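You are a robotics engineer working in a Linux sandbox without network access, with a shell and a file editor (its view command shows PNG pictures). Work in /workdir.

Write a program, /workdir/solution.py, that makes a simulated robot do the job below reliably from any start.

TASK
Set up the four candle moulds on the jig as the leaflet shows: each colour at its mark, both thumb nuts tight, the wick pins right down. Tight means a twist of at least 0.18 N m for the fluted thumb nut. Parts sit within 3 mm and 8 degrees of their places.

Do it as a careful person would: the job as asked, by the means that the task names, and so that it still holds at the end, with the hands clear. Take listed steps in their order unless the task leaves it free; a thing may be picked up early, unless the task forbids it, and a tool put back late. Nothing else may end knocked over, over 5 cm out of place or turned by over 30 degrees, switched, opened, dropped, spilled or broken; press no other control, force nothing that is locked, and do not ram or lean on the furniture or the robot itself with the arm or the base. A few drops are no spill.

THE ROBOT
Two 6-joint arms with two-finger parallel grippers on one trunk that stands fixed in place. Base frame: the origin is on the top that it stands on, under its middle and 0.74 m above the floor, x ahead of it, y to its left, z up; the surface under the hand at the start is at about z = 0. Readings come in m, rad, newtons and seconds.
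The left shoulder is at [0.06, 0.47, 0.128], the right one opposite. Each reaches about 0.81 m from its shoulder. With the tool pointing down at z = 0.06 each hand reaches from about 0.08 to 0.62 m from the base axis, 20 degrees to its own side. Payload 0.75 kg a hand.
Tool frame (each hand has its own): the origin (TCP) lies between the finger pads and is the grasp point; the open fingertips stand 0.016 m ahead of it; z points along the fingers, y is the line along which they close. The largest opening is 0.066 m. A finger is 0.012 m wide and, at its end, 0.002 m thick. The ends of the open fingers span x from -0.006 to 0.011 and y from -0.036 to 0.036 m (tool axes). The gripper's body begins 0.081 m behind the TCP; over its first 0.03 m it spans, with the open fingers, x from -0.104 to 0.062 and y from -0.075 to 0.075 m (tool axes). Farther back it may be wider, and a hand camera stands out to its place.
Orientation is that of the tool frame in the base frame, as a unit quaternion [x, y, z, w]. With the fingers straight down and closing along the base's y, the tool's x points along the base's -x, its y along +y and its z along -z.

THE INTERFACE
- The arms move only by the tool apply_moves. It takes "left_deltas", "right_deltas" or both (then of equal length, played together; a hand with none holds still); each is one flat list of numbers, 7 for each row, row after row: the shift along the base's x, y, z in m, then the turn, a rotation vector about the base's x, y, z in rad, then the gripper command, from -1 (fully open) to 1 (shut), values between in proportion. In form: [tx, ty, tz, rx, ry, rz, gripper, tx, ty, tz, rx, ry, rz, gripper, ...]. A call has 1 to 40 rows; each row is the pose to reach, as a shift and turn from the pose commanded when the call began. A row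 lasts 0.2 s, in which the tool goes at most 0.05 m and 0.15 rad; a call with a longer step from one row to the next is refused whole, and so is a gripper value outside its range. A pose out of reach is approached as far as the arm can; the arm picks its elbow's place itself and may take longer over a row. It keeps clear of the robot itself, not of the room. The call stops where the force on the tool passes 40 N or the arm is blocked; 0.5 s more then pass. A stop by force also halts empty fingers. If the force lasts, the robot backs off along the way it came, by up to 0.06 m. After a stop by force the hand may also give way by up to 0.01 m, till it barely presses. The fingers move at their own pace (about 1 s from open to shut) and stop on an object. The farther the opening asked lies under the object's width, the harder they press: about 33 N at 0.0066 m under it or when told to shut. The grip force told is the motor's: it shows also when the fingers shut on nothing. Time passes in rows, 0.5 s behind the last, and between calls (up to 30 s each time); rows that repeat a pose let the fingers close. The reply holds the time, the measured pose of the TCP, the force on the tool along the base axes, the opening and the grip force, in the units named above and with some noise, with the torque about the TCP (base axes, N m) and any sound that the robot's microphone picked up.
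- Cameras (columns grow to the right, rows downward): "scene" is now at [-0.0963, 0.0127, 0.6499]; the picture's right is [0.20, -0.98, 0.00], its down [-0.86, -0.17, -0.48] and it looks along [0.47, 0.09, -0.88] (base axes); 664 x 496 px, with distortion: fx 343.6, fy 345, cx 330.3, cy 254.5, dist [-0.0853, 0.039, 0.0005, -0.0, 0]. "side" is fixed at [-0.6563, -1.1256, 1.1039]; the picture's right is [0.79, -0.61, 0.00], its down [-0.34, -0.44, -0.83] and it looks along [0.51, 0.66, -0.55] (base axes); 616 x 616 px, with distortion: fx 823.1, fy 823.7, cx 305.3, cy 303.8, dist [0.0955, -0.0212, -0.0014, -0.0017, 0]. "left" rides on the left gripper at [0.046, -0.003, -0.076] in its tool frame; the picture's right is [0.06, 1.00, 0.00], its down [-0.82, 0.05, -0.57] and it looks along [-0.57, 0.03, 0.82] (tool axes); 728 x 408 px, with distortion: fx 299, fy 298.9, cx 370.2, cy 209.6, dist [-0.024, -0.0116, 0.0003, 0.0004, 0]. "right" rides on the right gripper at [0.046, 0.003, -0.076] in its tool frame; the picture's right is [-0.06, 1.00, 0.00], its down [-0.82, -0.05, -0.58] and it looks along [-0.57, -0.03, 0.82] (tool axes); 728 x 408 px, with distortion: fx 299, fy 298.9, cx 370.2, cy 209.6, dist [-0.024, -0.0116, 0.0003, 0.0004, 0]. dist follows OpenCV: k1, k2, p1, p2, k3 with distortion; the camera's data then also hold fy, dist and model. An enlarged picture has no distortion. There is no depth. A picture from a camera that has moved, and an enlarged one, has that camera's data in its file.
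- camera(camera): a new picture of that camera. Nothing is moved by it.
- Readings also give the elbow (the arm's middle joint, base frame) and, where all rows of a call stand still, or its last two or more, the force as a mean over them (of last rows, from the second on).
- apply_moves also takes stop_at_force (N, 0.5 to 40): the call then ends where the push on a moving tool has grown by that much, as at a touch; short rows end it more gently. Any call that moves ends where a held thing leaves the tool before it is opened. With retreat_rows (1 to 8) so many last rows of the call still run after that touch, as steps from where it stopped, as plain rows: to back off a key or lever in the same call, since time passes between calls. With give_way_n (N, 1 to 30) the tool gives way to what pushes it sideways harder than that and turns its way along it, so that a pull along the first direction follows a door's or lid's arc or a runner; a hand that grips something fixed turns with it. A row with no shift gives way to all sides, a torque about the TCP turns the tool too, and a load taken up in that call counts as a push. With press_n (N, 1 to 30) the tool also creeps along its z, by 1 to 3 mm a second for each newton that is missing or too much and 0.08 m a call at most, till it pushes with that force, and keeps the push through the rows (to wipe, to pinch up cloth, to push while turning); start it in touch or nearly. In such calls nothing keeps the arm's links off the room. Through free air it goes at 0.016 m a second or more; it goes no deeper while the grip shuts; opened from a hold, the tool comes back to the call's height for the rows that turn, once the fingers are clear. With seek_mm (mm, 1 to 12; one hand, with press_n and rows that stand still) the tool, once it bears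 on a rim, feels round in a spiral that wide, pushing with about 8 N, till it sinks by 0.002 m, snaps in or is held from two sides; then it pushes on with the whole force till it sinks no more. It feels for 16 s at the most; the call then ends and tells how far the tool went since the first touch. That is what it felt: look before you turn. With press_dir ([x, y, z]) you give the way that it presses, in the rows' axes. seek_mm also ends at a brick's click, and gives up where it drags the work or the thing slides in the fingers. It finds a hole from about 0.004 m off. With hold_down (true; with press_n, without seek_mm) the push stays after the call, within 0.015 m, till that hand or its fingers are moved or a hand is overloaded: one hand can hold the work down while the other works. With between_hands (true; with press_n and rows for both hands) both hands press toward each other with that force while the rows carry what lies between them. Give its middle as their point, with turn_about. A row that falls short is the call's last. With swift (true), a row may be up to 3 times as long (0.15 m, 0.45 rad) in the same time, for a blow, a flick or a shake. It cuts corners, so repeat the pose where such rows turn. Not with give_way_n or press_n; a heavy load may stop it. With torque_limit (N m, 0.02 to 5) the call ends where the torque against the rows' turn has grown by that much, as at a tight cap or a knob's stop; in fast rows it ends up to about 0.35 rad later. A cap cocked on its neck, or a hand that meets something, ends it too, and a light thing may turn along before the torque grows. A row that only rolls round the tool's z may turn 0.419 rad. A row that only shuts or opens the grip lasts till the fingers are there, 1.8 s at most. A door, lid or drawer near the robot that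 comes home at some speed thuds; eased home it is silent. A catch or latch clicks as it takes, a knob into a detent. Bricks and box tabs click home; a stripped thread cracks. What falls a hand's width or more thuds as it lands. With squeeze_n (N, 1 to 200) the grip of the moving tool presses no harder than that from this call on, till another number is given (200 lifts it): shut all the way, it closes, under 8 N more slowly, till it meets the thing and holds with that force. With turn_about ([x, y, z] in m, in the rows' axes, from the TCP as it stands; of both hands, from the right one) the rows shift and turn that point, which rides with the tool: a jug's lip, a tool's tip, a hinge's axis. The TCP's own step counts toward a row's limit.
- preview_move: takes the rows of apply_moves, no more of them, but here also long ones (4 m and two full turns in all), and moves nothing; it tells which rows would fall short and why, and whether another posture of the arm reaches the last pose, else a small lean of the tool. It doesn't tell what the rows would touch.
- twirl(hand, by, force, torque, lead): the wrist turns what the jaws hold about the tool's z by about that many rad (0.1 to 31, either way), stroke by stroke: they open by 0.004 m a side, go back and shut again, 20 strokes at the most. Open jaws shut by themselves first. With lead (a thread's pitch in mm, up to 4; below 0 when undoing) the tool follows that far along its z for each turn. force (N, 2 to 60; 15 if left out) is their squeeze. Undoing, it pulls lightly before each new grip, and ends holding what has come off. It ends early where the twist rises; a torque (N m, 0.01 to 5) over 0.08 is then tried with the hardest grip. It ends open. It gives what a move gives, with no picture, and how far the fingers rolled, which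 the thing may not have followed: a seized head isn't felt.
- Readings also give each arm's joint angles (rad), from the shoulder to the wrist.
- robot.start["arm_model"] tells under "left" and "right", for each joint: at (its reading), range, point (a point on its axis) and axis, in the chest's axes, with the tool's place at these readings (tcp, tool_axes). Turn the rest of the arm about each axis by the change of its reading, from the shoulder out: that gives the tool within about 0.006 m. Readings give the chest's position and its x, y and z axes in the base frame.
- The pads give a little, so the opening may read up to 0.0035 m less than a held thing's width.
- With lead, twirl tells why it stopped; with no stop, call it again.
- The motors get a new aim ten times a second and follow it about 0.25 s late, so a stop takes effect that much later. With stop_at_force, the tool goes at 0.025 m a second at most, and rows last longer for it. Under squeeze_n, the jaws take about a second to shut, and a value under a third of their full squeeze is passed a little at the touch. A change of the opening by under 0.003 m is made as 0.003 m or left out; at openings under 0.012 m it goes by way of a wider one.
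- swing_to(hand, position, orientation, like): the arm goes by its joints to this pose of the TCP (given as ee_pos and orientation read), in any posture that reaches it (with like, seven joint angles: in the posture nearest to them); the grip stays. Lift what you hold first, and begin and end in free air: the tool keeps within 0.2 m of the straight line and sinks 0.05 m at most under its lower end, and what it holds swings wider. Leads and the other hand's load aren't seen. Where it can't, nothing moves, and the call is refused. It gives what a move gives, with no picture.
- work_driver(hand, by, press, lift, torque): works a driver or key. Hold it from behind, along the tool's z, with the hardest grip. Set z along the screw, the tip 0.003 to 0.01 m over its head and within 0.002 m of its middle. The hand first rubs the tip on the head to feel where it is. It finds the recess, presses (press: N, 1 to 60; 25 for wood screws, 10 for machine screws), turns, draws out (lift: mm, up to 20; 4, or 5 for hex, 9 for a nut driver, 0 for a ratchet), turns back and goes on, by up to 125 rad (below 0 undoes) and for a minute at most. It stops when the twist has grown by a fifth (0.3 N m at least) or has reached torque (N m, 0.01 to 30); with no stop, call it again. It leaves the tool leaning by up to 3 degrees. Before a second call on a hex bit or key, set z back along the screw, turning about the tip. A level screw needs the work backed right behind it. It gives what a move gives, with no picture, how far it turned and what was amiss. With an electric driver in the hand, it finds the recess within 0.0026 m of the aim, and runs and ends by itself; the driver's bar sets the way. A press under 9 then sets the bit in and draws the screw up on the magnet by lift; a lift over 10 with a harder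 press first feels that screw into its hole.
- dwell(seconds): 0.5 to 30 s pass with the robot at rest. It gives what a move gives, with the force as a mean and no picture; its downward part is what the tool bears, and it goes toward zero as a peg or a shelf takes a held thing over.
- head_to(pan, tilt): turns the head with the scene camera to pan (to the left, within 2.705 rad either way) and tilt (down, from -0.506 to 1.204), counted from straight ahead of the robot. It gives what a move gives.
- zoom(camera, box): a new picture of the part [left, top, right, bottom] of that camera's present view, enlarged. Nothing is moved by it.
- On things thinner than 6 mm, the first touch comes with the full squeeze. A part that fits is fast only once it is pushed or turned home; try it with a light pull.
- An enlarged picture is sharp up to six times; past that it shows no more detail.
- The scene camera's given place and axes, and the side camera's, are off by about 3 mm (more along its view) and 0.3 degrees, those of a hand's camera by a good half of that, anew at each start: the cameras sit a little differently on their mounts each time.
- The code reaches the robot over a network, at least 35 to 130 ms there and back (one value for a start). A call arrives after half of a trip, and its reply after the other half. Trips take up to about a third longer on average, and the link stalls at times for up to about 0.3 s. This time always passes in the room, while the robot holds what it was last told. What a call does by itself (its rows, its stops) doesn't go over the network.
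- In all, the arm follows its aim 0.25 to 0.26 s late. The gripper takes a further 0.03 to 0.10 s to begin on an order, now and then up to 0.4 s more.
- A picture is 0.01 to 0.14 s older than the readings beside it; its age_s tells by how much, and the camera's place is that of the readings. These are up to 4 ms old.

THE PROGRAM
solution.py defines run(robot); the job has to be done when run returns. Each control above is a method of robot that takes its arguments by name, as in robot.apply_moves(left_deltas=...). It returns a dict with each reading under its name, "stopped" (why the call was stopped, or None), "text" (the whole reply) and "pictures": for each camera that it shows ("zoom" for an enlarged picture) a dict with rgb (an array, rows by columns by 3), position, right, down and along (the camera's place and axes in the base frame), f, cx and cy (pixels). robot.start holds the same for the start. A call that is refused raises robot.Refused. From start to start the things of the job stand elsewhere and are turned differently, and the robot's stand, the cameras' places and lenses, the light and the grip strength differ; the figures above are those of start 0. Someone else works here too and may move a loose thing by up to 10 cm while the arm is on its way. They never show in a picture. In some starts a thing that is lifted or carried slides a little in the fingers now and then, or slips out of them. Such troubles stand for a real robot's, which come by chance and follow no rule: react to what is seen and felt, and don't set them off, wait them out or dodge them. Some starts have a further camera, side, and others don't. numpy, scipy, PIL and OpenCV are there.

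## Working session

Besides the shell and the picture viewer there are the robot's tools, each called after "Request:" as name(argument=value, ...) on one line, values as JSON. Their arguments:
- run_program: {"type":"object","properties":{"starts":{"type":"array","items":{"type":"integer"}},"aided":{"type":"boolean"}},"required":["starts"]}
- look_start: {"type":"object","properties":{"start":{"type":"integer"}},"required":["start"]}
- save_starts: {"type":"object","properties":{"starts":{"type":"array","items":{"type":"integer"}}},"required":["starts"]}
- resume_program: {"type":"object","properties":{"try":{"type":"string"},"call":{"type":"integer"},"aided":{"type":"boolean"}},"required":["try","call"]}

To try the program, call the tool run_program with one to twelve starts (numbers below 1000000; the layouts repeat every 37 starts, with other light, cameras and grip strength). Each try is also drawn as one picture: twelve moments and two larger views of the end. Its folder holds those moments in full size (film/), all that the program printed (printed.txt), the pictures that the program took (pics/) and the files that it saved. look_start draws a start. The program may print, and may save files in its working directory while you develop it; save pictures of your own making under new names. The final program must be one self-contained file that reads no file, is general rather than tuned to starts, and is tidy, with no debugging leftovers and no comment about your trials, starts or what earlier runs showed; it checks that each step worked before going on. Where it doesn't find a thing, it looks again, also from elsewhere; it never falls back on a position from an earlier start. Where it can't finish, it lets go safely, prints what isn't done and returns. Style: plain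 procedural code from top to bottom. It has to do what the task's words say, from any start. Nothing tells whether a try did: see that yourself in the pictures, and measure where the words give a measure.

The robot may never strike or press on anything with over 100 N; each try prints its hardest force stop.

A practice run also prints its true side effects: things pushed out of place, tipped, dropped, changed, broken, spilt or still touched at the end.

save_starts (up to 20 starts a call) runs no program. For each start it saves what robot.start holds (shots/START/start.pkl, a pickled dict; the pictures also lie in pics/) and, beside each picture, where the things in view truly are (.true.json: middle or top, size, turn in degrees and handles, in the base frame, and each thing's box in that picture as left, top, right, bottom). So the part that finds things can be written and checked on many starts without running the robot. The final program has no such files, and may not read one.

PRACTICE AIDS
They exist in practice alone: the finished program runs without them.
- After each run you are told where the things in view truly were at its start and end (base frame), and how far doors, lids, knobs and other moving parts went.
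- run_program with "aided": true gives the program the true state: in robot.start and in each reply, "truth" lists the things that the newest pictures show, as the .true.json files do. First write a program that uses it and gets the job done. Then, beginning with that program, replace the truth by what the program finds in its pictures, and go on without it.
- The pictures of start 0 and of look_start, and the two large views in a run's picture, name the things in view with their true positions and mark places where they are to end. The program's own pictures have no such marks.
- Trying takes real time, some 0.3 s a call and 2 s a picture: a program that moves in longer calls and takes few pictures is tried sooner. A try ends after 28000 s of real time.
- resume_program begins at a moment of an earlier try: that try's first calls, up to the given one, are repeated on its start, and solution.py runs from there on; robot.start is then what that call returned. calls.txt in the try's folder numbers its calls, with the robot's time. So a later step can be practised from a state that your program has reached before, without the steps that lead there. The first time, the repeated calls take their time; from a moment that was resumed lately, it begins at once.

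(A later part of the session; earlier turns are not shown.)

```bash
cd /workdir; cat src/g_find* src/h_survey*
```

```text
# ---------------------------------------------------------------- finding things in a picture

JIG = jig_model()
HUE = {"bar": "iron", "nut": "brass", "pin": "black"}
SPAN = {"seal": 54 * MM, "tube": 48 * MM, "cap": 48 * MM, "bar": 26 * MM, "nut": 30 * MM, "pin": 18 * MM, "jig": 90 * MM}


def ramp(x, zero, one):
    return np.clip((x - zero) / (one - zero), 0, 1)


def wood_of(view):
    """The table's colour in a picture (logarithms), which all other colours are measured from."""
    c = np.log(view["rgb"][::4, ::4].reshape(-1, 3) + 12)
    red, blue = c[:, 0] - c[:, 1], c[:, 2] - c[:, 1]
    wooden = (red > 0) & (red < 0.3) & (blue < -0.13) & (blue > -0.6) & (c[:, 1] > 4.6)
    return np.median(c[wooden], 0) if wooden.sum() > 100 else np.log([222, 200, 156])


def likeness(view, hue):
    """For each pixel, how well it has one of the kit's colours (0 to 1)."""
    if "tint" not in view["cache"]:
        c = np.log(cv2.GaussianBlur(view["rgb"], (0, 0), 0.8) + 12) - np.float32(view.setdefault("wood", wood_of(view)))
        view["cache"]["tint"] = c[..., 0] - c[..., 1], c[..., 2] - c[..., 1], c.mean(2)
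    red, blue, light = view["cache"]["tint"]
    if hue == "pink":
        return ramp(blue, 0.05, 0.15) * ramp(red, -0.01, 0.05) * ramp(blue - 1.2 * red, 0.3, 0.18) * ramp(light, -1.5, -1.1)
    if hue == "purple":
        return ramp(blue - 1.2 * red, 0.1, 0.22) * ramp(red, -0.01, 0.05) * ramp(light, -1.5, -1.1)
    if hue == "teal":
        return ramp(red, -0.11, -0.18) * ramp(blue, -0.08, 0.02)
    if hue == "deep teal":
        return ramp(red, -0.25, -0.45) * ramp(blue, -0.15, 0.0)
    if hue == "yellow":
        return ramp(-blue - 2 * red, 0.03, 0.15) * ramp(blue, -0.03, -0.1)
    if hue == "brass":
        return ramp(blue, -0.3, -0.5) * ramp(red, 0.1, 0.2)
    if hue == "steel":
        return ramp(blue, 0.04, 0.14) * ramp(np.abs(red + 0.42 * blue), 0.14, 0.08) * ramp(light, -1.4, -1.1)
    if hue == "iron":
        return likeness(view, "steel") * ramp(light, -0.1, -0.3)
    if hue == "black":
        return ramp(light, -0.6, -0.9) * ramp(blue, -0.25, -0.1) * ramp(np.abs(red), 0.3, 0.2)
    return ramp(np.abs(red - 0.02), 0.16, 0.1) * ramp(blue, 0.17, 0.12) * ramp(blue, -0.4, -0.3)


def level_map(view, image, centre, radius, z, cell_size):
    """An image laid on the level z around a centre, and the place of each of its cells."""
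    steps = np.arange(-radius, radius + cell_size / 2, cell_size)
    grid = np.stack(np.meshgrid(centre[0] + steps, centre[1] + steps, [z], indexing="ij"), -1)[:, :, 0]
    pixels = project(view, grid)
    return sample(image, pixels) * in_frame(view, pixels, 0), grid


def in_the_open(points):
    """Which points lie before the big things at the back of the table."""
    feet = cell.get("big things", np.zeros((0, 3)))
    feet = feet[feet[:, 2] == 0]
    front = np.full(400, np.inf)
    np.minimum.at(front, np.rint(feet[:, 1] / 0.01).astype(int) + 200, feet[:, 0])
    return points[:, 0] < front[np.rint(np.clip(points[:, 1], -1.9, 1.9) / 0.01).astype(int) + 200] - 5 * MM


def likely_places(view, image, span, centre, radius, z, count, others=()):
    """The middles of the best patches of a size in an image of likeness, leaving out those that the other bodies make."""
    flat, grid = level_map(view, image, centre, radius + span, z, 3 * MM)
    eye = view["pose"][:3, 3]
    behind = eye + (grid[flat > 0.1] - eye) * (eye[2] + 2 * MM) / (eye[2] - z)
    flat[flat > 0.1] *= unhidden(eye, behind, others) & in_the_open(grid[flat > 0.1])
    size = span / (3 * MM)
    contrast = cv2.GaussianBlur(flat, (0, 0), 0.4 * size) - 0.8 * cv2.GaussianBlur(flat, (0, 0), 0.9 * size)
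    peaks = (contrast >= cv2.dilate(contrast, np.ones((int(size / 2) | 1,) * 2))) & (contrast > 0.03)
    peaks &= length(grid[..., :2] - centre[:2]) < radius
    return grid[peaks][np.argsort(-contrast[peaks])[:count]]


def close_up(camera, view, point, radius):
    """An enlarged picture of what lies around a point in a camera's present view."""
    size = np.array(view["rgb"].shape[1::-1])
    half = size * np.clip(radius * view["f"][0] / carry(inverse(view["pose"]), point)[2] / size[1], 1 / 12, 0.49)
    middle = np.clip(project(view, point), half, size - half)
    picture = cell["robot"].zoom(camera=camera, box=np.r_[middle - half, middle + half].astype(int).tolist())["pictures"]["zoom"]
    return dict(make_view(picture, view["pose"]), wood=view.setdefault("wood", wood_of(view)))


def patch_of(view, point, radius, grain=MM):
    """The part of a picture around a point, resampled so that a pixel there is about one grain."""
    scale = carry(inverse(view["pose"]), point)[2] / view["f"][0] / grain
    half = int(radius / grain)
    offset = half - scale * project(view, point)
    source = view["rgb"] if scale > 0.6 else cv2.blur(view["rgb"], (int(1 / scale + 0.5),) * 2)
    rgb = cv2.warpAffine(source, np.c_[np.eye(2) * scale, offset], (2 * half + 1,) * 2, borderMode=cv2.BORDER_REPLICATE)
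    return dict(view, rgb=rgb, f=view["f"] * scale, centre=view["centre"] * scale + offset, cache={},
                wood=view.setdefault("wood", wood_of(view)))


def covered(view, bodies, stride=2):
    """Which pixels of a picture the bodies cover."""
    height, width = view["rgb"].shape[:2]
    pixels = np.stack(np.meshgrid(np.arange(0, width, stride), np.arange(0, height, stride)), -1)
    hidden = ~unhidden(view["pose"][:3, 3], onto_level(view, pixels, -2 * MM), bodies).reshape(pixels.shape[:2])
    return cv2.warpAffine(hidden.astype(np.float32), np.eye(2, 3) * stride, (width, height), borderMode=cv2.BORDER_REPLICATE)


def colour_stencil(view, model, pose, free=1.0):
    """Weights that are positive on a body's image and negative on a seam around it."""
    inside = covered(view, [(model, pose)])
    seam = (cv2.dilate(inside, np.ones((11, 11))) - cv2.dilate(inside, np.ones((3, 3)))) * free
    return inside * free / max((inside * free).sum(), 0.4 * inside.sum(), 1) - 0.6 * seam / max(seam.sum(), 1)


def slid_onto(patch, hue, model, pose, z, reach):
    """The body shifted over the level z to where its colour and its edges match best, and how well they do."""
    _, pixels, normals = edges_in_view(patch, [(model, pose)])
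    stencil = np.zeros(patch["rgb"].shape, np.float32)
    stencil[..., 0] = colour_stencil(patch, model, pose)
    doubled = np.c_[normals[:, 0] ** 2 - normals[:, 1] ** 2, 2 * normals[:, 0] * normals[:, 1]]
    np.add.at(stencil[..., 1:], tuple(np.rint(pixels[:, ::-1]).astype(int).T), 1.5 * doubled / max(len(pixels), 20))
    image = np.dstack([likeness(patch, hue), edge_energy(patch, 1.3)]).astype(np.float32)
    score = cv2.matchTemplate(image, stencil[reach:-reach, reach:-reach], cv2.TM_CCORR)
    shift = np.array(np.unravel_index(score.argmax(), score.shape))[::-1] - reach
    middle = np.array(patch["rgb"].shape[:2]) // 2
    a, b = onto_level(patch, [middle, middle + shift], z)
    return score.max(), shifted(pose, b - a)


def middle_of(model, pose):
    return carry(pose, (model["points"].min(0) + model["points"].max(0)) / 2)


def radius_of(model):
    return length(np.ptp(model["points"], axis=0)) / 2


def colour_match(view, hue, model, pose, others):
    """How well a body's image has its colour and its surroundings have not, where other bodies do not hide them."""
    middle, radius = middle_of(model, pose), radius_of(model)
    patch, eye = patch_of(view, middle, radius + 10 * MM, max(MM, radius / 60)), view["pose"][:3, 3]
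    nearer = [(m, p) for m, p in others if length(p[:3, 3] - eye) < length(pose[:3, 3] - eye) and m is not JIG]
    return float((likeness(patch, hue) * colour_stencil(patch, model, pose, 1 - covered(patch, nearer, 3))).sum())


def spot(view, kind, hue, model, stances, centre, radius, others=(), loose=(1.5 * MM, 0.5 * DEG), count=6):
    """The places within a radius where a thing may be, in one of the stances, as (score, pose), best first.

    loose tells how far its height and its lean may differ from the stance's.
    """
    z = np.mean([middle_of(model, stance)[2] for stance in stances])
    grain = max(MM, radius_of(model) / 70)
    guesses, found = [], []
    for place in [np.r_[centre[:2], z], *likely_places(view, likeness(view, hue), SPAN[kind], centre, radius, z, count, others)]:
        reach = int((8 * MM + 0.35 * radius_of(model)) / grain)
        patch = patch_of(view, place, radius_of(model) + (reach + 5) * grain, grain)
        starts = [shifted(stance, (place - middle_of(model, stance)) * [1, 1, 0]) for stance in stances]
        guesses.append(max((slid_onto(patch, hue, model, pose, z, reach) for pose in starts), key=lambda guess: guess[0]))
    for rough, pose in sorted(guesses, key=lambda guess: -guess[0]):
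        middle = middle_of(model, pose)
        if rough > 0.35 and len(found) < 5 and all(length(middle_of(model, other) - middle) > 4 * MM for _, other in found):
            coarse = 2.5 * grain * view["f"][0] / length(middle - view["pose"][:3, 3])
            motion, share, _ = fit_edges([view], [(model, pose)], [4 * MM, 4 * MM, loose[0], loose[1], loose[1], 8 * DEG], others,
                                         middle, (max(4, 1.5 * coarse), max(3, coarse), 3, 2, 2))
            found.append((share * max(colour_match(view, hue, model, motion @ pose, others), 0) ** 0.5, motion @ pose))
    return sorted(found, key=lambda fit: -fit[0])


def period_of(part):
    """The least turn about its axis that leaves a part the same; nothing for a round one."""
    sides = {"bar": 2, "nut": 12, "pin": 0}.get(part["kind"], SIDES.get(part["colour"]))
    return 2 * np.pi / sides if sides else 0.0


def like(part, pose, model_pose):
    """Of the poses in which a part looks the same as in this one, that which is nearest to the model pose."""
    turn, period = yaw_of(inverse(pose) @ model_pose), period_of(part)
    return spun(pose, turn - wrap(turn, period) if period else turn)


def flipped(part, pose):
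    """The part upside down in the same space."""
    return pose @ make_pose([0, 0, HEIGHT[part["kind"]] * MM], np.diag([1.0, -1, -1]))


def resting(part, pose, point):
    """The pose shifted so that the part rests on a level with its middle over a point of that level."""
    middle, lowest = middle_of(part["model"], pose), carry(pose, part["model"]["points"])[:, 2].min()
    return shifted(pose, point - np.r_[middle[:2], lowest - 0.4 * MM])


def turned_stances(stance, period, step):
    return [make_pose([0, 0, 0], rot_z(yaw)) @ stance for yaw in np.linspace(0, period, max(1, round(period / step)), False)]


def upright_stances(part):
    """A part standing on the table."""
    return turned_stances(np.eye(4), period_of(part), (9 if part["kind"] == "bar" else 15) * DEG)


def lying_stances(part):
    """A tube on its side."""
    return turned_stances(make_pose([0, 0, (BORE[part["colour"]] + 3.3) * MM], rot_y(90 * DEG)), np.pi, 12 * DEG)


def new_part(kind, colour=None):
    return {"kind": kind, "colour": colour, "name": f"{colour} {kind}" if colour else kind, "model": part_model(kind, colour),
            "hue": "deep teal" if colour == "teal" and kind != "tube" else HUE.get(kind, colour),
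            "pose": None, "last seen": None, "seat": None, "stopovers": 0, "mishaps": 0, "hunts": 0}


def spot_part(view, part, stances, centre, radius, others=(), **options):
    return spot(view, part["kind"], part["hue"], part["model"], stances, centre, radius, others, **options)


def big_things(view, beyond):
    """Points on the leaflet, the box, the tins and the walls: the feet of all that is large and not table."""
    strange = (1 - likeness(view, "wood")) * (1 - likeness(view, "black"))
    flat, grid = level_map(view, strange, np.array([beyond + 0.1, 0.1]), 0.9, 0.0, 4 * MM)
    mask = cv2.morphologyEx((flat > 0.5).astype(np.uint8), cv2.MORPH_CLOSE, np.ones((3, 3)))
    mask = cv2.morphologyEx(mask, cv2.MORPH_OPEN, np.ones((3, 25)))
    mask = cv2.morphologyEx(mask, cv2.MORPH_CLOSE, np.ones((15, 3)))
    mask = cv2.morphologyEx(mask, cv2.MORPH_OPEN, np.ones((17, 25))) * (grid[..., 0] > beyond)
    feet = grid[(np.cumsum(mask, 0) == 1) & (mask > 0)][::2]
    return np.vstack([feet + [0.15 * z, 0, z] for z in np.arange(0.0, 0.26, 0.015)])


# ---------------------------------------------------------------- the survey of the table

SURE, LIKELY = 0.55, 0.42
TABLE_REACH = 0.72

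parts = []
places = []


def rack_model():
    model = new_model()
    add_prism(model, 4, (12, 85), 0, RACK_TOP)
    return model


RACK = rack_model()


def head_view(picture):
    view = make_view(picture)
    view["pose"] = view["read"] @ cell.get("head error", np.eye(4))
    return view


def panorama():
    """The head camera's whole view in three times the detail, put together from nine enlarged pictures."""
    plain = cell["plain"] = head_view(cell["robot"].camera(camera="scene")["pictures"]["scene"])
    height, width = plain["rgb"].shape[:2]
    f, size = 3 * plain["f"][0], (3 * width, 3 * height)
    total, weight = np.zeros(size[::-1] + (3,), np.float32), np.full(size[::-1], 1e-6, np.float32)
    for left in np.linspace(0, 0.64 * width, 3):
        for top in np.linspace(0, 0.64 * height, 3):
            box = [int(left), int(top), int(left + 0.36 * width), int(top + 0.36 * height)]
            tile = head_view(cell["robot"].zoom(camera="scene", box=box)["pictures"]["zoom"])
            scale = f / tile["f"][0]
            warp = np.c_[np.eye(2) * scale, 3 * plain["centre"] - scale * tile["centre"]]
            rows, columns = (np.minimum(np.arange(n), np.arange(n)[::-1]) for n in tile["rgb"].shape[:2])
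            fade = cv2.warpAffine(np.minimum.outer(rows, columns).astype(np.float32), warp, size)
            total += cv2.warpAffine(tile["rgb"], warp, size, borderMode=cv2.BORDER_REPLICATE) * fade[..., None]
            weight += fade
    return dict(plain, rgb=total / weight[..., None], f=np.array([f, f]), centre=3 * plain["centre"], dist=np.zeros(5), cache={})


def find_jig(view):
    """Finds the jig, and from its standing level on the table how far the head camera is off."""
    stances = [make_pose([0, 0, 0], rot_z(yaw)) for yaw in np.arange(-24, 25, 6) * DEG]
    found = spot(view, "jig", "steel", JIG, stances, np.array([0.28, 0.0]), 0.4, loose=(4 * MM, 0.4 * DEG), count=8)
    if not found or found[0][0] < SURE:
        return False
    seen, along = found[0][1], view["pose"][:3, 2]
    cell["jig"] = make_pose(seen[:3, 3] - along * seen[2, 3] / along[2], rot_z(yaw_of(seen)))
    view["pose"] = cell["plain"]["pose"] = cell["jig"] @ inverse(seen) @ view["pose"]
    cell["head error"] = inverse(view["read"]) @ view["pose"]
    cell["big things"] = big_things(view, cell["jig"][0, 3] + 0.12)
    return True


def list_the_work():
    """The parts, and their places in the order of the leaflet."""
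    for kind in SEAT_Z:
        spots = [(None, y) for y in STUD_Y] if kind in ("bar", "nut") else STATION_Y.items()
        for colour, y in spots:
            part = new_part(kind, None if kind == "pin" else colour)
            name = f"{colour} {kind}" if colour else f"{'left' if y > 0 else 'right'} {kind}"
            pose = cell["jig"] @ make_pose([0, y * MM, SEAT_Z[kind] * MM], rot_z(90 * DEG))
            parts.append(part)
            places.append({"kind": kind, "colour": part["colour"], "name": name, "y": y, "pose": pose, "part": None})


def body_of(part):
    return part["model"], part["pose"]


def lose(part):
    """Forgets where a part is, but not where it was last."""
    if part["seat"]:
        part["seat"]["part"] = None
    if part["pose"] is not None:
        part["last seen"] = middle_of(*body_of(part))
    part["seat"] = part["pose"] = None


def fixed_bodies():
    """The jig and what is seated on it."""
    return [(JIG, cell["jig"])] + [body_of(part) for part in parts if part["seat"]]


def loose_parts():
    held = [arm["holds"] for arm in arms.values()]
    return [part for part in parts if not part["seat"] and not any(part is other for other in held)]


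def loose_bodies():
    """The rack and the parts that are known to lie about."""
    rack = [(RACK, cell["rack"])] if "rack" in cell else []
    return rack + [body_of(part) for part in loose_parts() if part["pose"] is not None]


def all_bodies(but=None):
    return [body for body in fixed_bodies() + loose_bodies() if but is None or body[1] is not but["pose"]]


def near(bodies, point, radius):
    return [(model, pose) for model, pose in bodies if length((middle_of(model, pose) - point)[:2]) < radius + radius_of(model)]


def is_taken(part, pose):
    """Whether another part is already known to be there."""
    middle = middle_of(part["model"], pose)
    return any(length(middle_of(*body_of(other)) - middle) < 0.35 * (SPAN[part["kind"]] + SPAN[other["kind"]])
               for other in parts if other is not part and other["pose"] is not None and not other["seat"])


def levelled(part, pose, stance):
    """A pose that was fitted, put back on the stance's height and lean."""
    turned = make_pose([0, 0, 0], rot_z(yaw_of(pose @ inverse(stance)))) @ stance
    return shifted(turned, (middle_of(part["model"], pose) - middle_of(part["model"], turned)) * [1, 1, 0])


def sightings(view, part, others, odd):
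    """Where on the table a part may be, as (score, pose); odd says whether it may also have fallen over."""
    kinds = [upright_stances(part)] + ([lying_stances(part)] if odd and part["kind"] == "tube" else [])
    return [(score, levelled(part, pose, stances[0])) for stances in kinds
            for score, pose in spot_part(view, part, stances, cell["jig"][:3, 3], TABLE_REACH, others)]


def recognise(view, wanted):
    """Gives each wanted part the place that matches it best: first the plain cases, then those half hidden or fallen."""
    for least, odd in ((SURE, False), (LIKELY, True)):
        missing, bodies = [part for part in wanted if part["pose"] is None], all_bodies()
        found = {part["name"]: part for part in missing}
        found = {name: sightings(view, part, bodies, odd) for name, part in found.items()}
        for score, pose, part in sorted([(*fit, part) for part in missing for fit in found[part["name"]]], key=lambda fit: -fit[0]):
            if score > least and part["pose"] is None and not is_taken(part, pose):
                part["pose"] = pose


def is_there(view, part, pose, slack, least):
    """Whether a part is seen at about a pose; nothing where it would be too well hidden to tell."""
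    body, middle = (part["model"], pose), middle_of(part["model"], pose)
    others = near(all_bodies(part), middle, 0.12)
    if len(edges_in_view(view, [body], others)[0]) < max(0.3 * len(edges_in_view(view, [body])[0]), 20):
        return None
    motion, share, _ = fit_edges([view], [body], [slack, slack, 0.5 * MM, 0.3 * DEG, 0.3 * DEG, 2 * DEG], others, middle, (5, 3, 2, 2))
    colour = max(colour_match(view, part["hue"], part["model"], motion @ pose, others), 0)
    return bool(share * colour ** 0.5 > least and length(carry(motion, middle) - middle) < 3 * slack)


def pins_in(rack):
    return [rack @ make_pose([0, y * RACK_PITCH * MM, PIN_FOOT * MM]) for y in (-1.5, -0.5, 0.5, 1.5)]


def find_rack(view):
    """The rack is under a row of evenly spaced black heads."""
    pin, best = part_model("pin"), (0.5, None)
    heads = likely_places(view, likeness(view, "black"), SPAN["pin"], cell["jig"][:3, 3], TABLE_REACH, (PIN_FOOT + 100) * MM, 40)
    for a, b in itertools.combinations(heads * [1, 1, 0], 2):
        for share in (-0.5, 0.5, 1.5) if abs(length(b - a) - RACK_PITCH * MM) < 7 * MM else ():
            rack = make_pose(a + share * (b - a), rot_z(np.arctan2(a[0] - b[0], b[1] - a[1])))
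            motion, fitted, _ = fit_edges([view], [(RACK, rack)] + [(pin, pose) for pose in pins_in(rack)],
                                          [4 * MM, 4 * MM, 0.2 * MM, 0.1 * DEG, 0.1 * DEG, 4 * DEG], reaches=(12, 8, 4, 3, 2))
            best = max(best, (fitted, motion @ rack), key=lambda fit: fit[0])
    if best[1] is not None:
        cell["rack"] = make_pose(best[1][:3, 3] * [1, 1, 0], rot_z(yaw_of(best[1])))


def find_pins(view, wanted):
    """Gives the wanted pins those holes of the rack that are seen to have one."""
    if "rack" not in cell:
        find_rack(view)
    for pose in pins_in(cell["rack"]) if "rack" in cell else ():
        if wanted and not is_taken(wanted[0], pose) and is_there(view, wanted[0], pose, 2.5 * MM, 0.25):
            wanted.pop(0)["pose"] = pose


def look_round(pan, tilt):
    """Turns the head and takes in its whole view, placed by the jig where that is in sight."""
    take_readings(cell["robot"].head_to(pan=float(pan), tilt=float(tilt)))
    view = panorama()
    if "jig" in cell:
        motion, share, _ = fit_edges([view], fixed_bodies(), [2 * MM] * 3 + [0.2 * DEG] * 3, (), view["pose"][:3, 3], (8, 5, 3, 2))
        view["pose"] = inverse(motion) @ view["pose"] if share > 0.5 else view["pose"]
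    return view


def check_seats(view):
    """A seated part that has nothing on it may have been knocked off."""
    filled = [place for place in places if place["part"]]
    for index, place in enumerate(filled):
        bare = not any(abs(other["y"] - place["y"]) < 50 for other in filled[index + 1:])
        if bare and is_there(view, place["part"], place["part"]["pose"], 1.2 * MM, 0.2) is False:
            place["part"]["mishaps"] = 2
            lose(place["part"])


def survey():
    """With both hands out of the way, finds the jig and the loose parts from the head camera.

    A part that has had two mishaps may lie anyhow, and is left to the hunt.
    """
    for hand in HANDS:
        park(hand)
    for pan in (np.arctan2(cell["jig"][1, 3], 0.75),) if "jig" in cell else (0.05, 0.5, -0.4):
        view = look_round(pan, 1.0)
        if "jig" in cell or find_jig(view):
            break
    else:
        raise Trouble("the jig is not to be found")
    if not places:
        list_the_work()
    check_seats(view)
    for part in loose_parts():
        if part["pose"] is not None and is_there(view, part, part["pose"], 2.5 * MM, 0.3) is False:
            lose(part)
    wanted = [part for part in loose_parts() if part["pose"] is None and part["mishaps"] < 2]
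    find_pins(view, [part for part in wanted if part["kind"] == "pin"])
    recognise(view, [part for part in wanted if part["kind"] != "pin"])
```

```bash
cd /workdir; cat src/i_plan*
```

```text
# ---------------------------------------------------------------- choosing hand, grip and way

PINCH_Z = {"seal": 5.5, "tube": 56, "cap": 10, "bar": 5.5, "nut": 10.5, "pin": 100}
TIPS_Z = {"seal": 2.4, "tube": 42, "cap": 4.5, "bar": 1.2, "nut": 3, "pin": 92.5}
MOUTH_Z = {"seal": SPIGOT_TOP, "tube": SPIGOT_TOP, "cap": 94, "bar": STUD_TOP, "nut": STUD_TOP, "pin": 111}
TILTS = (0, 8, -8, 16, -16, 24, -24, 32, -32)
PIN_TILTS = (0, 8, -8, 16, -16, 24, -48, -56)
ODD_TILTS = tuple(sorted(range(-144, 145, 8), key=abs))
OVER_ALL = 0.16
TOO_COSTLY, HOPELESS = 45.0, 1000.0


def width_of(part):
    """What lies between the pads; a seal would squash, so it is taken by its wall."""
    wall = {"tube": 3.3, "cap": 4.9}.get(part["kind"])
    return MM * (2 * (BORE[part["colour"]] + wall) if wall else {"seal": 8, "bar": 20, "nut": 28.8, "pin": 17.6}[part["kind"]])


def offset_of(part):
    """How far from a part's axis the fingers meet."""
    return (BORE[part["colour"]] + 4) * MM if part["kind"] == "seal" else 0.0


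def hold_of(part, twist, tilt, cant, side):
    """A grip, as the tool's pose in the part's own frame, with the lowest corner of the fingertips at its proper height."""
    kind = part["kind"]
    R = attitude(twist + (0 if kind == "bar" else 90 * DEG), tilt, cant)
    room = (PINCH_Z[kind] - TIPS_Z[kind] - 7 * abs(np.sin(tilt))) * MM - (width_of(part) / 2 + 4 * MM) * abs(np.sin(cant))
    depth = np.clip(room / max(np.cos(tilt), 0.01), 4 * MM if abs(tilt) > 36 * DEG else -1, TIP)
    return make_pose([0, 0, PINCH_Z[kind] * MM] - R @ [1.5 * MM, side * offset_of(part), TIP - depth], R)


def styles_for(part, pose, onto_jig):
    """The twists (onto the corners), tilts, cants and sides that a part may be held with.

    A pin goes onto the jig only at tilts at which the hand's camera sees its point.
    """
    kind, odd = part["kind"], not stands(pose)
    tilts = PIN_TILTS if kind == "pin" and onto_jig else ODD_TILTS if odd and not onto_jig else TILTS
    cants = (0, 10, -10, 16, -16) if kind == "bar" and not onto_jig else (0,)
    twists = (0, 30) if odd and part["colour"] == "yellow" and kind != "seal" else (0,)
    return [(twist * DEG, tilt * DEG, cant * DEG, side) for twist in twists for cant in cants for tilt in tilts
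            for side in ((1, -1) if kind == "seal" else (0,))]


def look_alikes(part, pose):
    """The poses in which a part fills the same space."""
    ends = [pose, flipped(part, pose)] if part["kind"] in REVERSIBLE and pose[2, 2] < 0.8 else [pose]
    return [spun(end, spin) for end in ends for spin in np.arange(0, 2 * np.pi - 0.01, period_of(part) or 15 * DEG)]


def obstacles(but=None):
    """Points on everything that the hand must not touch."""
    ring = np.c_[np.cos(np.arange(0, 6.28, 0.1)), np.sin(np.arange(0, 6.28, 0.1)), np.zeros(63)]
    columns = [(np.zeros(3), 0.045, 0.04), (np.zeros(3), 0.025, 0.4)]
    columns += [(SHOULDER[hand] * [1, 1, 0], radius, top) for hand in HANDS for radius, top in ((0.105, 0.025), (0.075, 0.17))]
    points = [foot + ring * radius + [0, 0, z] for foot, radius, top in columns for z in np.arange(top, 0, -0.02)]
    bodies = all_bodies(but)
    return np.vstack(points + [cell["big things"]] + [outline(model, pose, np.array([0, 0, 1.0]))[0] for model, pose in bodies])


def around(points, pose):
    """The obstacles that matter for a grip on a part at a pose; the spigot that it sits on does not."""
    distance = length(points[:, :2] - pose[:2, 3])
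    at_station = any(length(place["pose"][:2, 3] - pose[:2, 3]) < 4 * MM for place in places)
    return points[(distance < 0.3) & ((distance > 0.032 * at_station) | (points[:, 2] > (SPIGOT_TOP + 1) * MM))]


def floor_at(points):
    """The height of the table, or of the jig's plate, under each point."""
    return PLATE_TOP * MM * (np.abs(carry(inverse(cell["jig"]), points)[..., :2]) < [0.046, 0.171]).all(-1)


def off_the_floor(tool, opening):
    """The tool drawn back along its fingers until their tips are clear of the floor."""
    tips = carry(tool, [[x * MM, side * (opening / 2 + 2 * MM), TIP] for x in (-4, 8.5) for side in (-1, 1)])
    lack = max((floor_at(tips) + 1.0 * MM - tips[:, 2]).max(), 0)
    return shifted(tool, tool[:3, 2] * lack / tool[2, 2])


def clearance(tool, opening, points):
    """How far the hand stays from the points, and all but its fingertips from the table."""
    model, local = hand_model(round(opening / MM)), carry(inverse(tool), points)
    local = local[(np.abs(local - [-0.025, 0, -0.1]) < [0.11, 0.1, 0.14]).all(1)]
    gaps = [(local @ planes[:, :3].T - planes[:, 3]).max(1).min() for planes, _ in model["solids"] if len(local)]
    return min(gaps + [carry(tool, model["corners"])[:, 2].min(), 0.02])


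def crowding(tool, width, points):
    """A cost for how near the hand comes to other things with a thing of that width, and the opening to come and go with."""
    poses, options = (tool, shifted(tool, [0, 0, 0.025]), shifted(tool, -0.03 * tool[:3, 2])), []
    for spare, price in ((12 * MM, 0), (7 * MM, 1.5)):
        room = min(clearance(pose, min(width + spare, FULL_OPEN), points) for pose in poses)
        options.append((price + 8 * ramp(room, 10 * MM, 0) ** 2 + 3 * max(0, -room / MM), min(width + spare, FULL_OPEN)))
        if room > 6 * MM:
            break
    return min(options)


def strain(hand, tool, rise, bound=HOPELESS):
    """A cost that grows as the tool slants, and as its pose, or the one above it, comes near the arm's limits."""
    slant = ((np.arcsin(tool[2, 0]) / (14 * DEG)) ** 2 + (np.arcsin(tool[2, 1]) / (7 * DEG)) ** 2) / 2
    if tool[2, 2] > -np.cos(63 * DEG) or abs(tool[2, 1]) > 0.55 or slant > bound or margin_of(backward(hand, tool)) < -0.25:
        return HOPELESS
    low, high = joints_for(hand, tool), joints_for(hand, shifted(tool, [0, 0, rise]))
    if min(margin_of(low), margin_of(high)) < 0:
        return HOPELESS
    stretch = 6 * ramp(high[2], 1.2, LOWEST[2]) ** 2
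    return slant + stretch + 3 * ramp(abs(low[5]), 2.7, HIGHEST[5]) + 0.1 * abs(low[5]) + abs(low[3])


def rise_at(part, pose):
    """How far a part has to go straight up to be clear of where it is."""
    if stands(pose) and pose[2, 3] > 10 * MM:
        return max(MOUTH_Z[part["kind"]] * MM - pose[2, 3], 5 * MM) + 12 * MM
    return RACK_TOP * MM + 5 * MM if stands(pose) and part["kind"] == "pin" else 0.025


def best_grip(hand, part, pose, hold, width, points, bound=HOPELESS):
    """The best way for a hand to have a part in this hold at a pose, or at one that looks the same."""
    best, rise, poses = {"cost": HOPELESS}, rise_at(part, pose), look_alikes(part, pose)
    for least, index in sorted((strain(hand, other @ hold, rise, bound), index) for index, other in enumerate(poses)):
        if least < min(bound, best["cost"], TOO_COSTLY):
            tool = off_the_floor(poses[index] @ hold, width + 7 * MM)
            drawn = length(tool[:3, 3] - (poses[index] @ hold)[:3, 3])
            depth = TIP - carry(inverse(tool) @ poses[index], [0, 0, PINCH_Z[part["kind"]] * MM])[2]
            cost, opening = crowding(tool, width, around(points, pose))
            cost += least + 8 * np.clip(min(3 * MM - depth, drawn - 0.5 * MM) / MM, 0, None)
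            if cost < min(best["cost"], TOO_COSTLY):
                best = {"cost": cost, "pose": poses[index], "tool": tool, "width": width, "opening": opening}
    return best


def best_leg(part, start, target, points, bound, takes):
    """The best way, if it costs less than the bound, for one hand to take a part from a pose to a target.

    takes keeps the grips at that pose from one target to the next.
    """
    best = {"cost": bound}
    for style in styles_for(part, start, "kind" in target):
        for hand in HANDS:
            width = width_of(part) / np.cos(style[0])
            if (hand, style) not in takes:
                takes[hand, style] = best_grip(hand, part, start, hold_of(part, *style), width, points, best["cost"])
            take = takes[hand, style]
            if take["cost"] < best["cost"]:
                hold = inverse(take["pose"]) @ take["tool"]
                put = best_grip(hand, part, target["pose"], hold, width, points, best["cost"] - take["cost"])
                if take["cost"] + put["cost"] < best["cost"]:
                    best = {"cost": take["cost"] + put["cost"], "part": part, "hand": hand, "take": take, "to": target}
    return best


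def free_spots(radius, points, middle=None):
    """Bare places on the table, those first that both hands reach best, or that are nearest to a middle."""
    grid = np.stack(np.meshgrid(np.arange(0.04, 0.56, 0.015), np.arange(-0.6, 0.6, 0.015), [0.0]), -1).reshape(-1, 3)
    room = cKDTree(points[points[:, 2] < 0.14][:, :2]).query(grid[:, :2])[0] - radius
    far = np.max([length((grid - SHOULDER[hand])[:, :2]) for hand in HANDS], 0) if middle is None else length((grid - middle)[:, :2])
    order, spots = np.argsort(far + 1.5 * np.maximum(0.045 - room, 0)), []
    for index in order[(room[order] > 0.014) & (floor_at(grid[order]) == 0)]:
        if len(spots) < 4 and all(length(grid[index] - other) > 0.04 for other in spots):
            spots.append(grid[index])
    return spots


def standing_stopovers(part, points, middle=None):
    """Bare places where a part can be stood to change hands or grips."""
    yaws = np.linspace(0, period_of(part), 3 if period_of(part) > 1 else 1, False)
    spots = [] if part["kind"] == "pin" else free_spots(length(part["model"]["points"][:, :2]).max(), points, middle)
    return [{"pose": make_pose(point, rot_z(yaw)), "rest": make_pose(point, rot_z(yaw)), "price": 0} for point in spots for yaw in yaws]


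def leaning_stopovers(part, points, middle=None):
    """Ways to put down a part that cannot be stood: a long one is laid on its side, a flat one tips onto its foot when let go."""
    long, stopovers = part["kind"] in ("tube", "pin"), []
    for point in free_spots(radius_of(part["model"]) + 10 * MM, points, middle):
        for lean in (90,) if long else (35, 55, 68, 78):
            for yaw in np.arange(0, 180 if part["kind"] == "tube" else 360, 45) * DEG:
                pose = resting(part, make_pose([0, 0, 0], rot_z(yaw) @ rot_y(lean * DEG) @ rot_z(90 * DEG)), point)
                stopovers.append({"pose": pose, "rest": pose if long else make_pose(point), "price": 8 if long else (lean / 20) ** 2})
    return stopovers


def plan_move(part, place):
    """The next move toward a place: straight there, or to a stopover if that is far better.

    A pin stops over in another mould, other parts on the table.
    """
    points, takes = obstacles(but=part), {}
    best = best_leg(part, part["pose"], place, points, HOPELESS, takes)
    detour = 5 + 10 * part["stopovers"]
    moulds = [other for other in places if other["kind"] == part["kind"] == "pin" and other["part"] is None and other is not place]
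    for worth, stopovers in ((2, lambda: moulds + standing_stopovers(part, points)), (40, lambda: leaning_stopovers(part, points))):
        onwards = {}
        for stopover in stopovers() if best["cost"] > detour + worth else []:
            extra, rest = detour + stopover.get("price", 0), stopover.get("rest", stopover["pose"])
            leg = best_leg(part, part["pose"], stopover, points, best["cost"] - extra, takes)
            if "hand" in leg:
                if rest.tobytes() not in onwards:
                    onwards[rest.tobytes()] = best_leg(part, rest, place, points, min(best["cost"] - extra, 2 * TOO_COSTLY), {})["cost"]
                cost = leg["cost"] + extra + onwards[rest.tobytes()]
                best = min(best, dict(leg, cost=cost), key=lambda move: move["cost"])
    return best


def next_move(kind):
    """The best move toward one of the empty places for a kind of part; a part that lies on the jig goes first.

    The pins go first to the moulds farthest from their rack, so that the nearer ones can serve as stopovers.
    """
    empty = [place for place in places if place["kind"] == kind and place["part"] is None]
    spare = [part for part in loose_parts() if part["kind"] == kind and part["pose"] is not None]
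    strays = [part for part in spare if floor_at(middle_of(*body_of(part))) > 0]
    if kind == "pin":
        order = sorted((place for place in places if place["kind"] == kind),
                       key=lambda place: -length(place["pose"][:2, 3] - cell.get("rack", np.eye(4))[:2, 3]))
        first = [place["part"] for place in order].index(None)
        empty, spare = [order[first]], [place["part"] for place in order[first:] if place["part"]] + spare
    best = {"cost": HOPELESS}
    for choice in (strays, spare):
        if best["cost"] > 100:
            for place in empty:
                for part in choice:
                    if part["colour"] == place["colour"] and best["cost"] > 4:
                        best = min(best, plan_move(part, place), key=lambda move: move["cost"])
    return best
```

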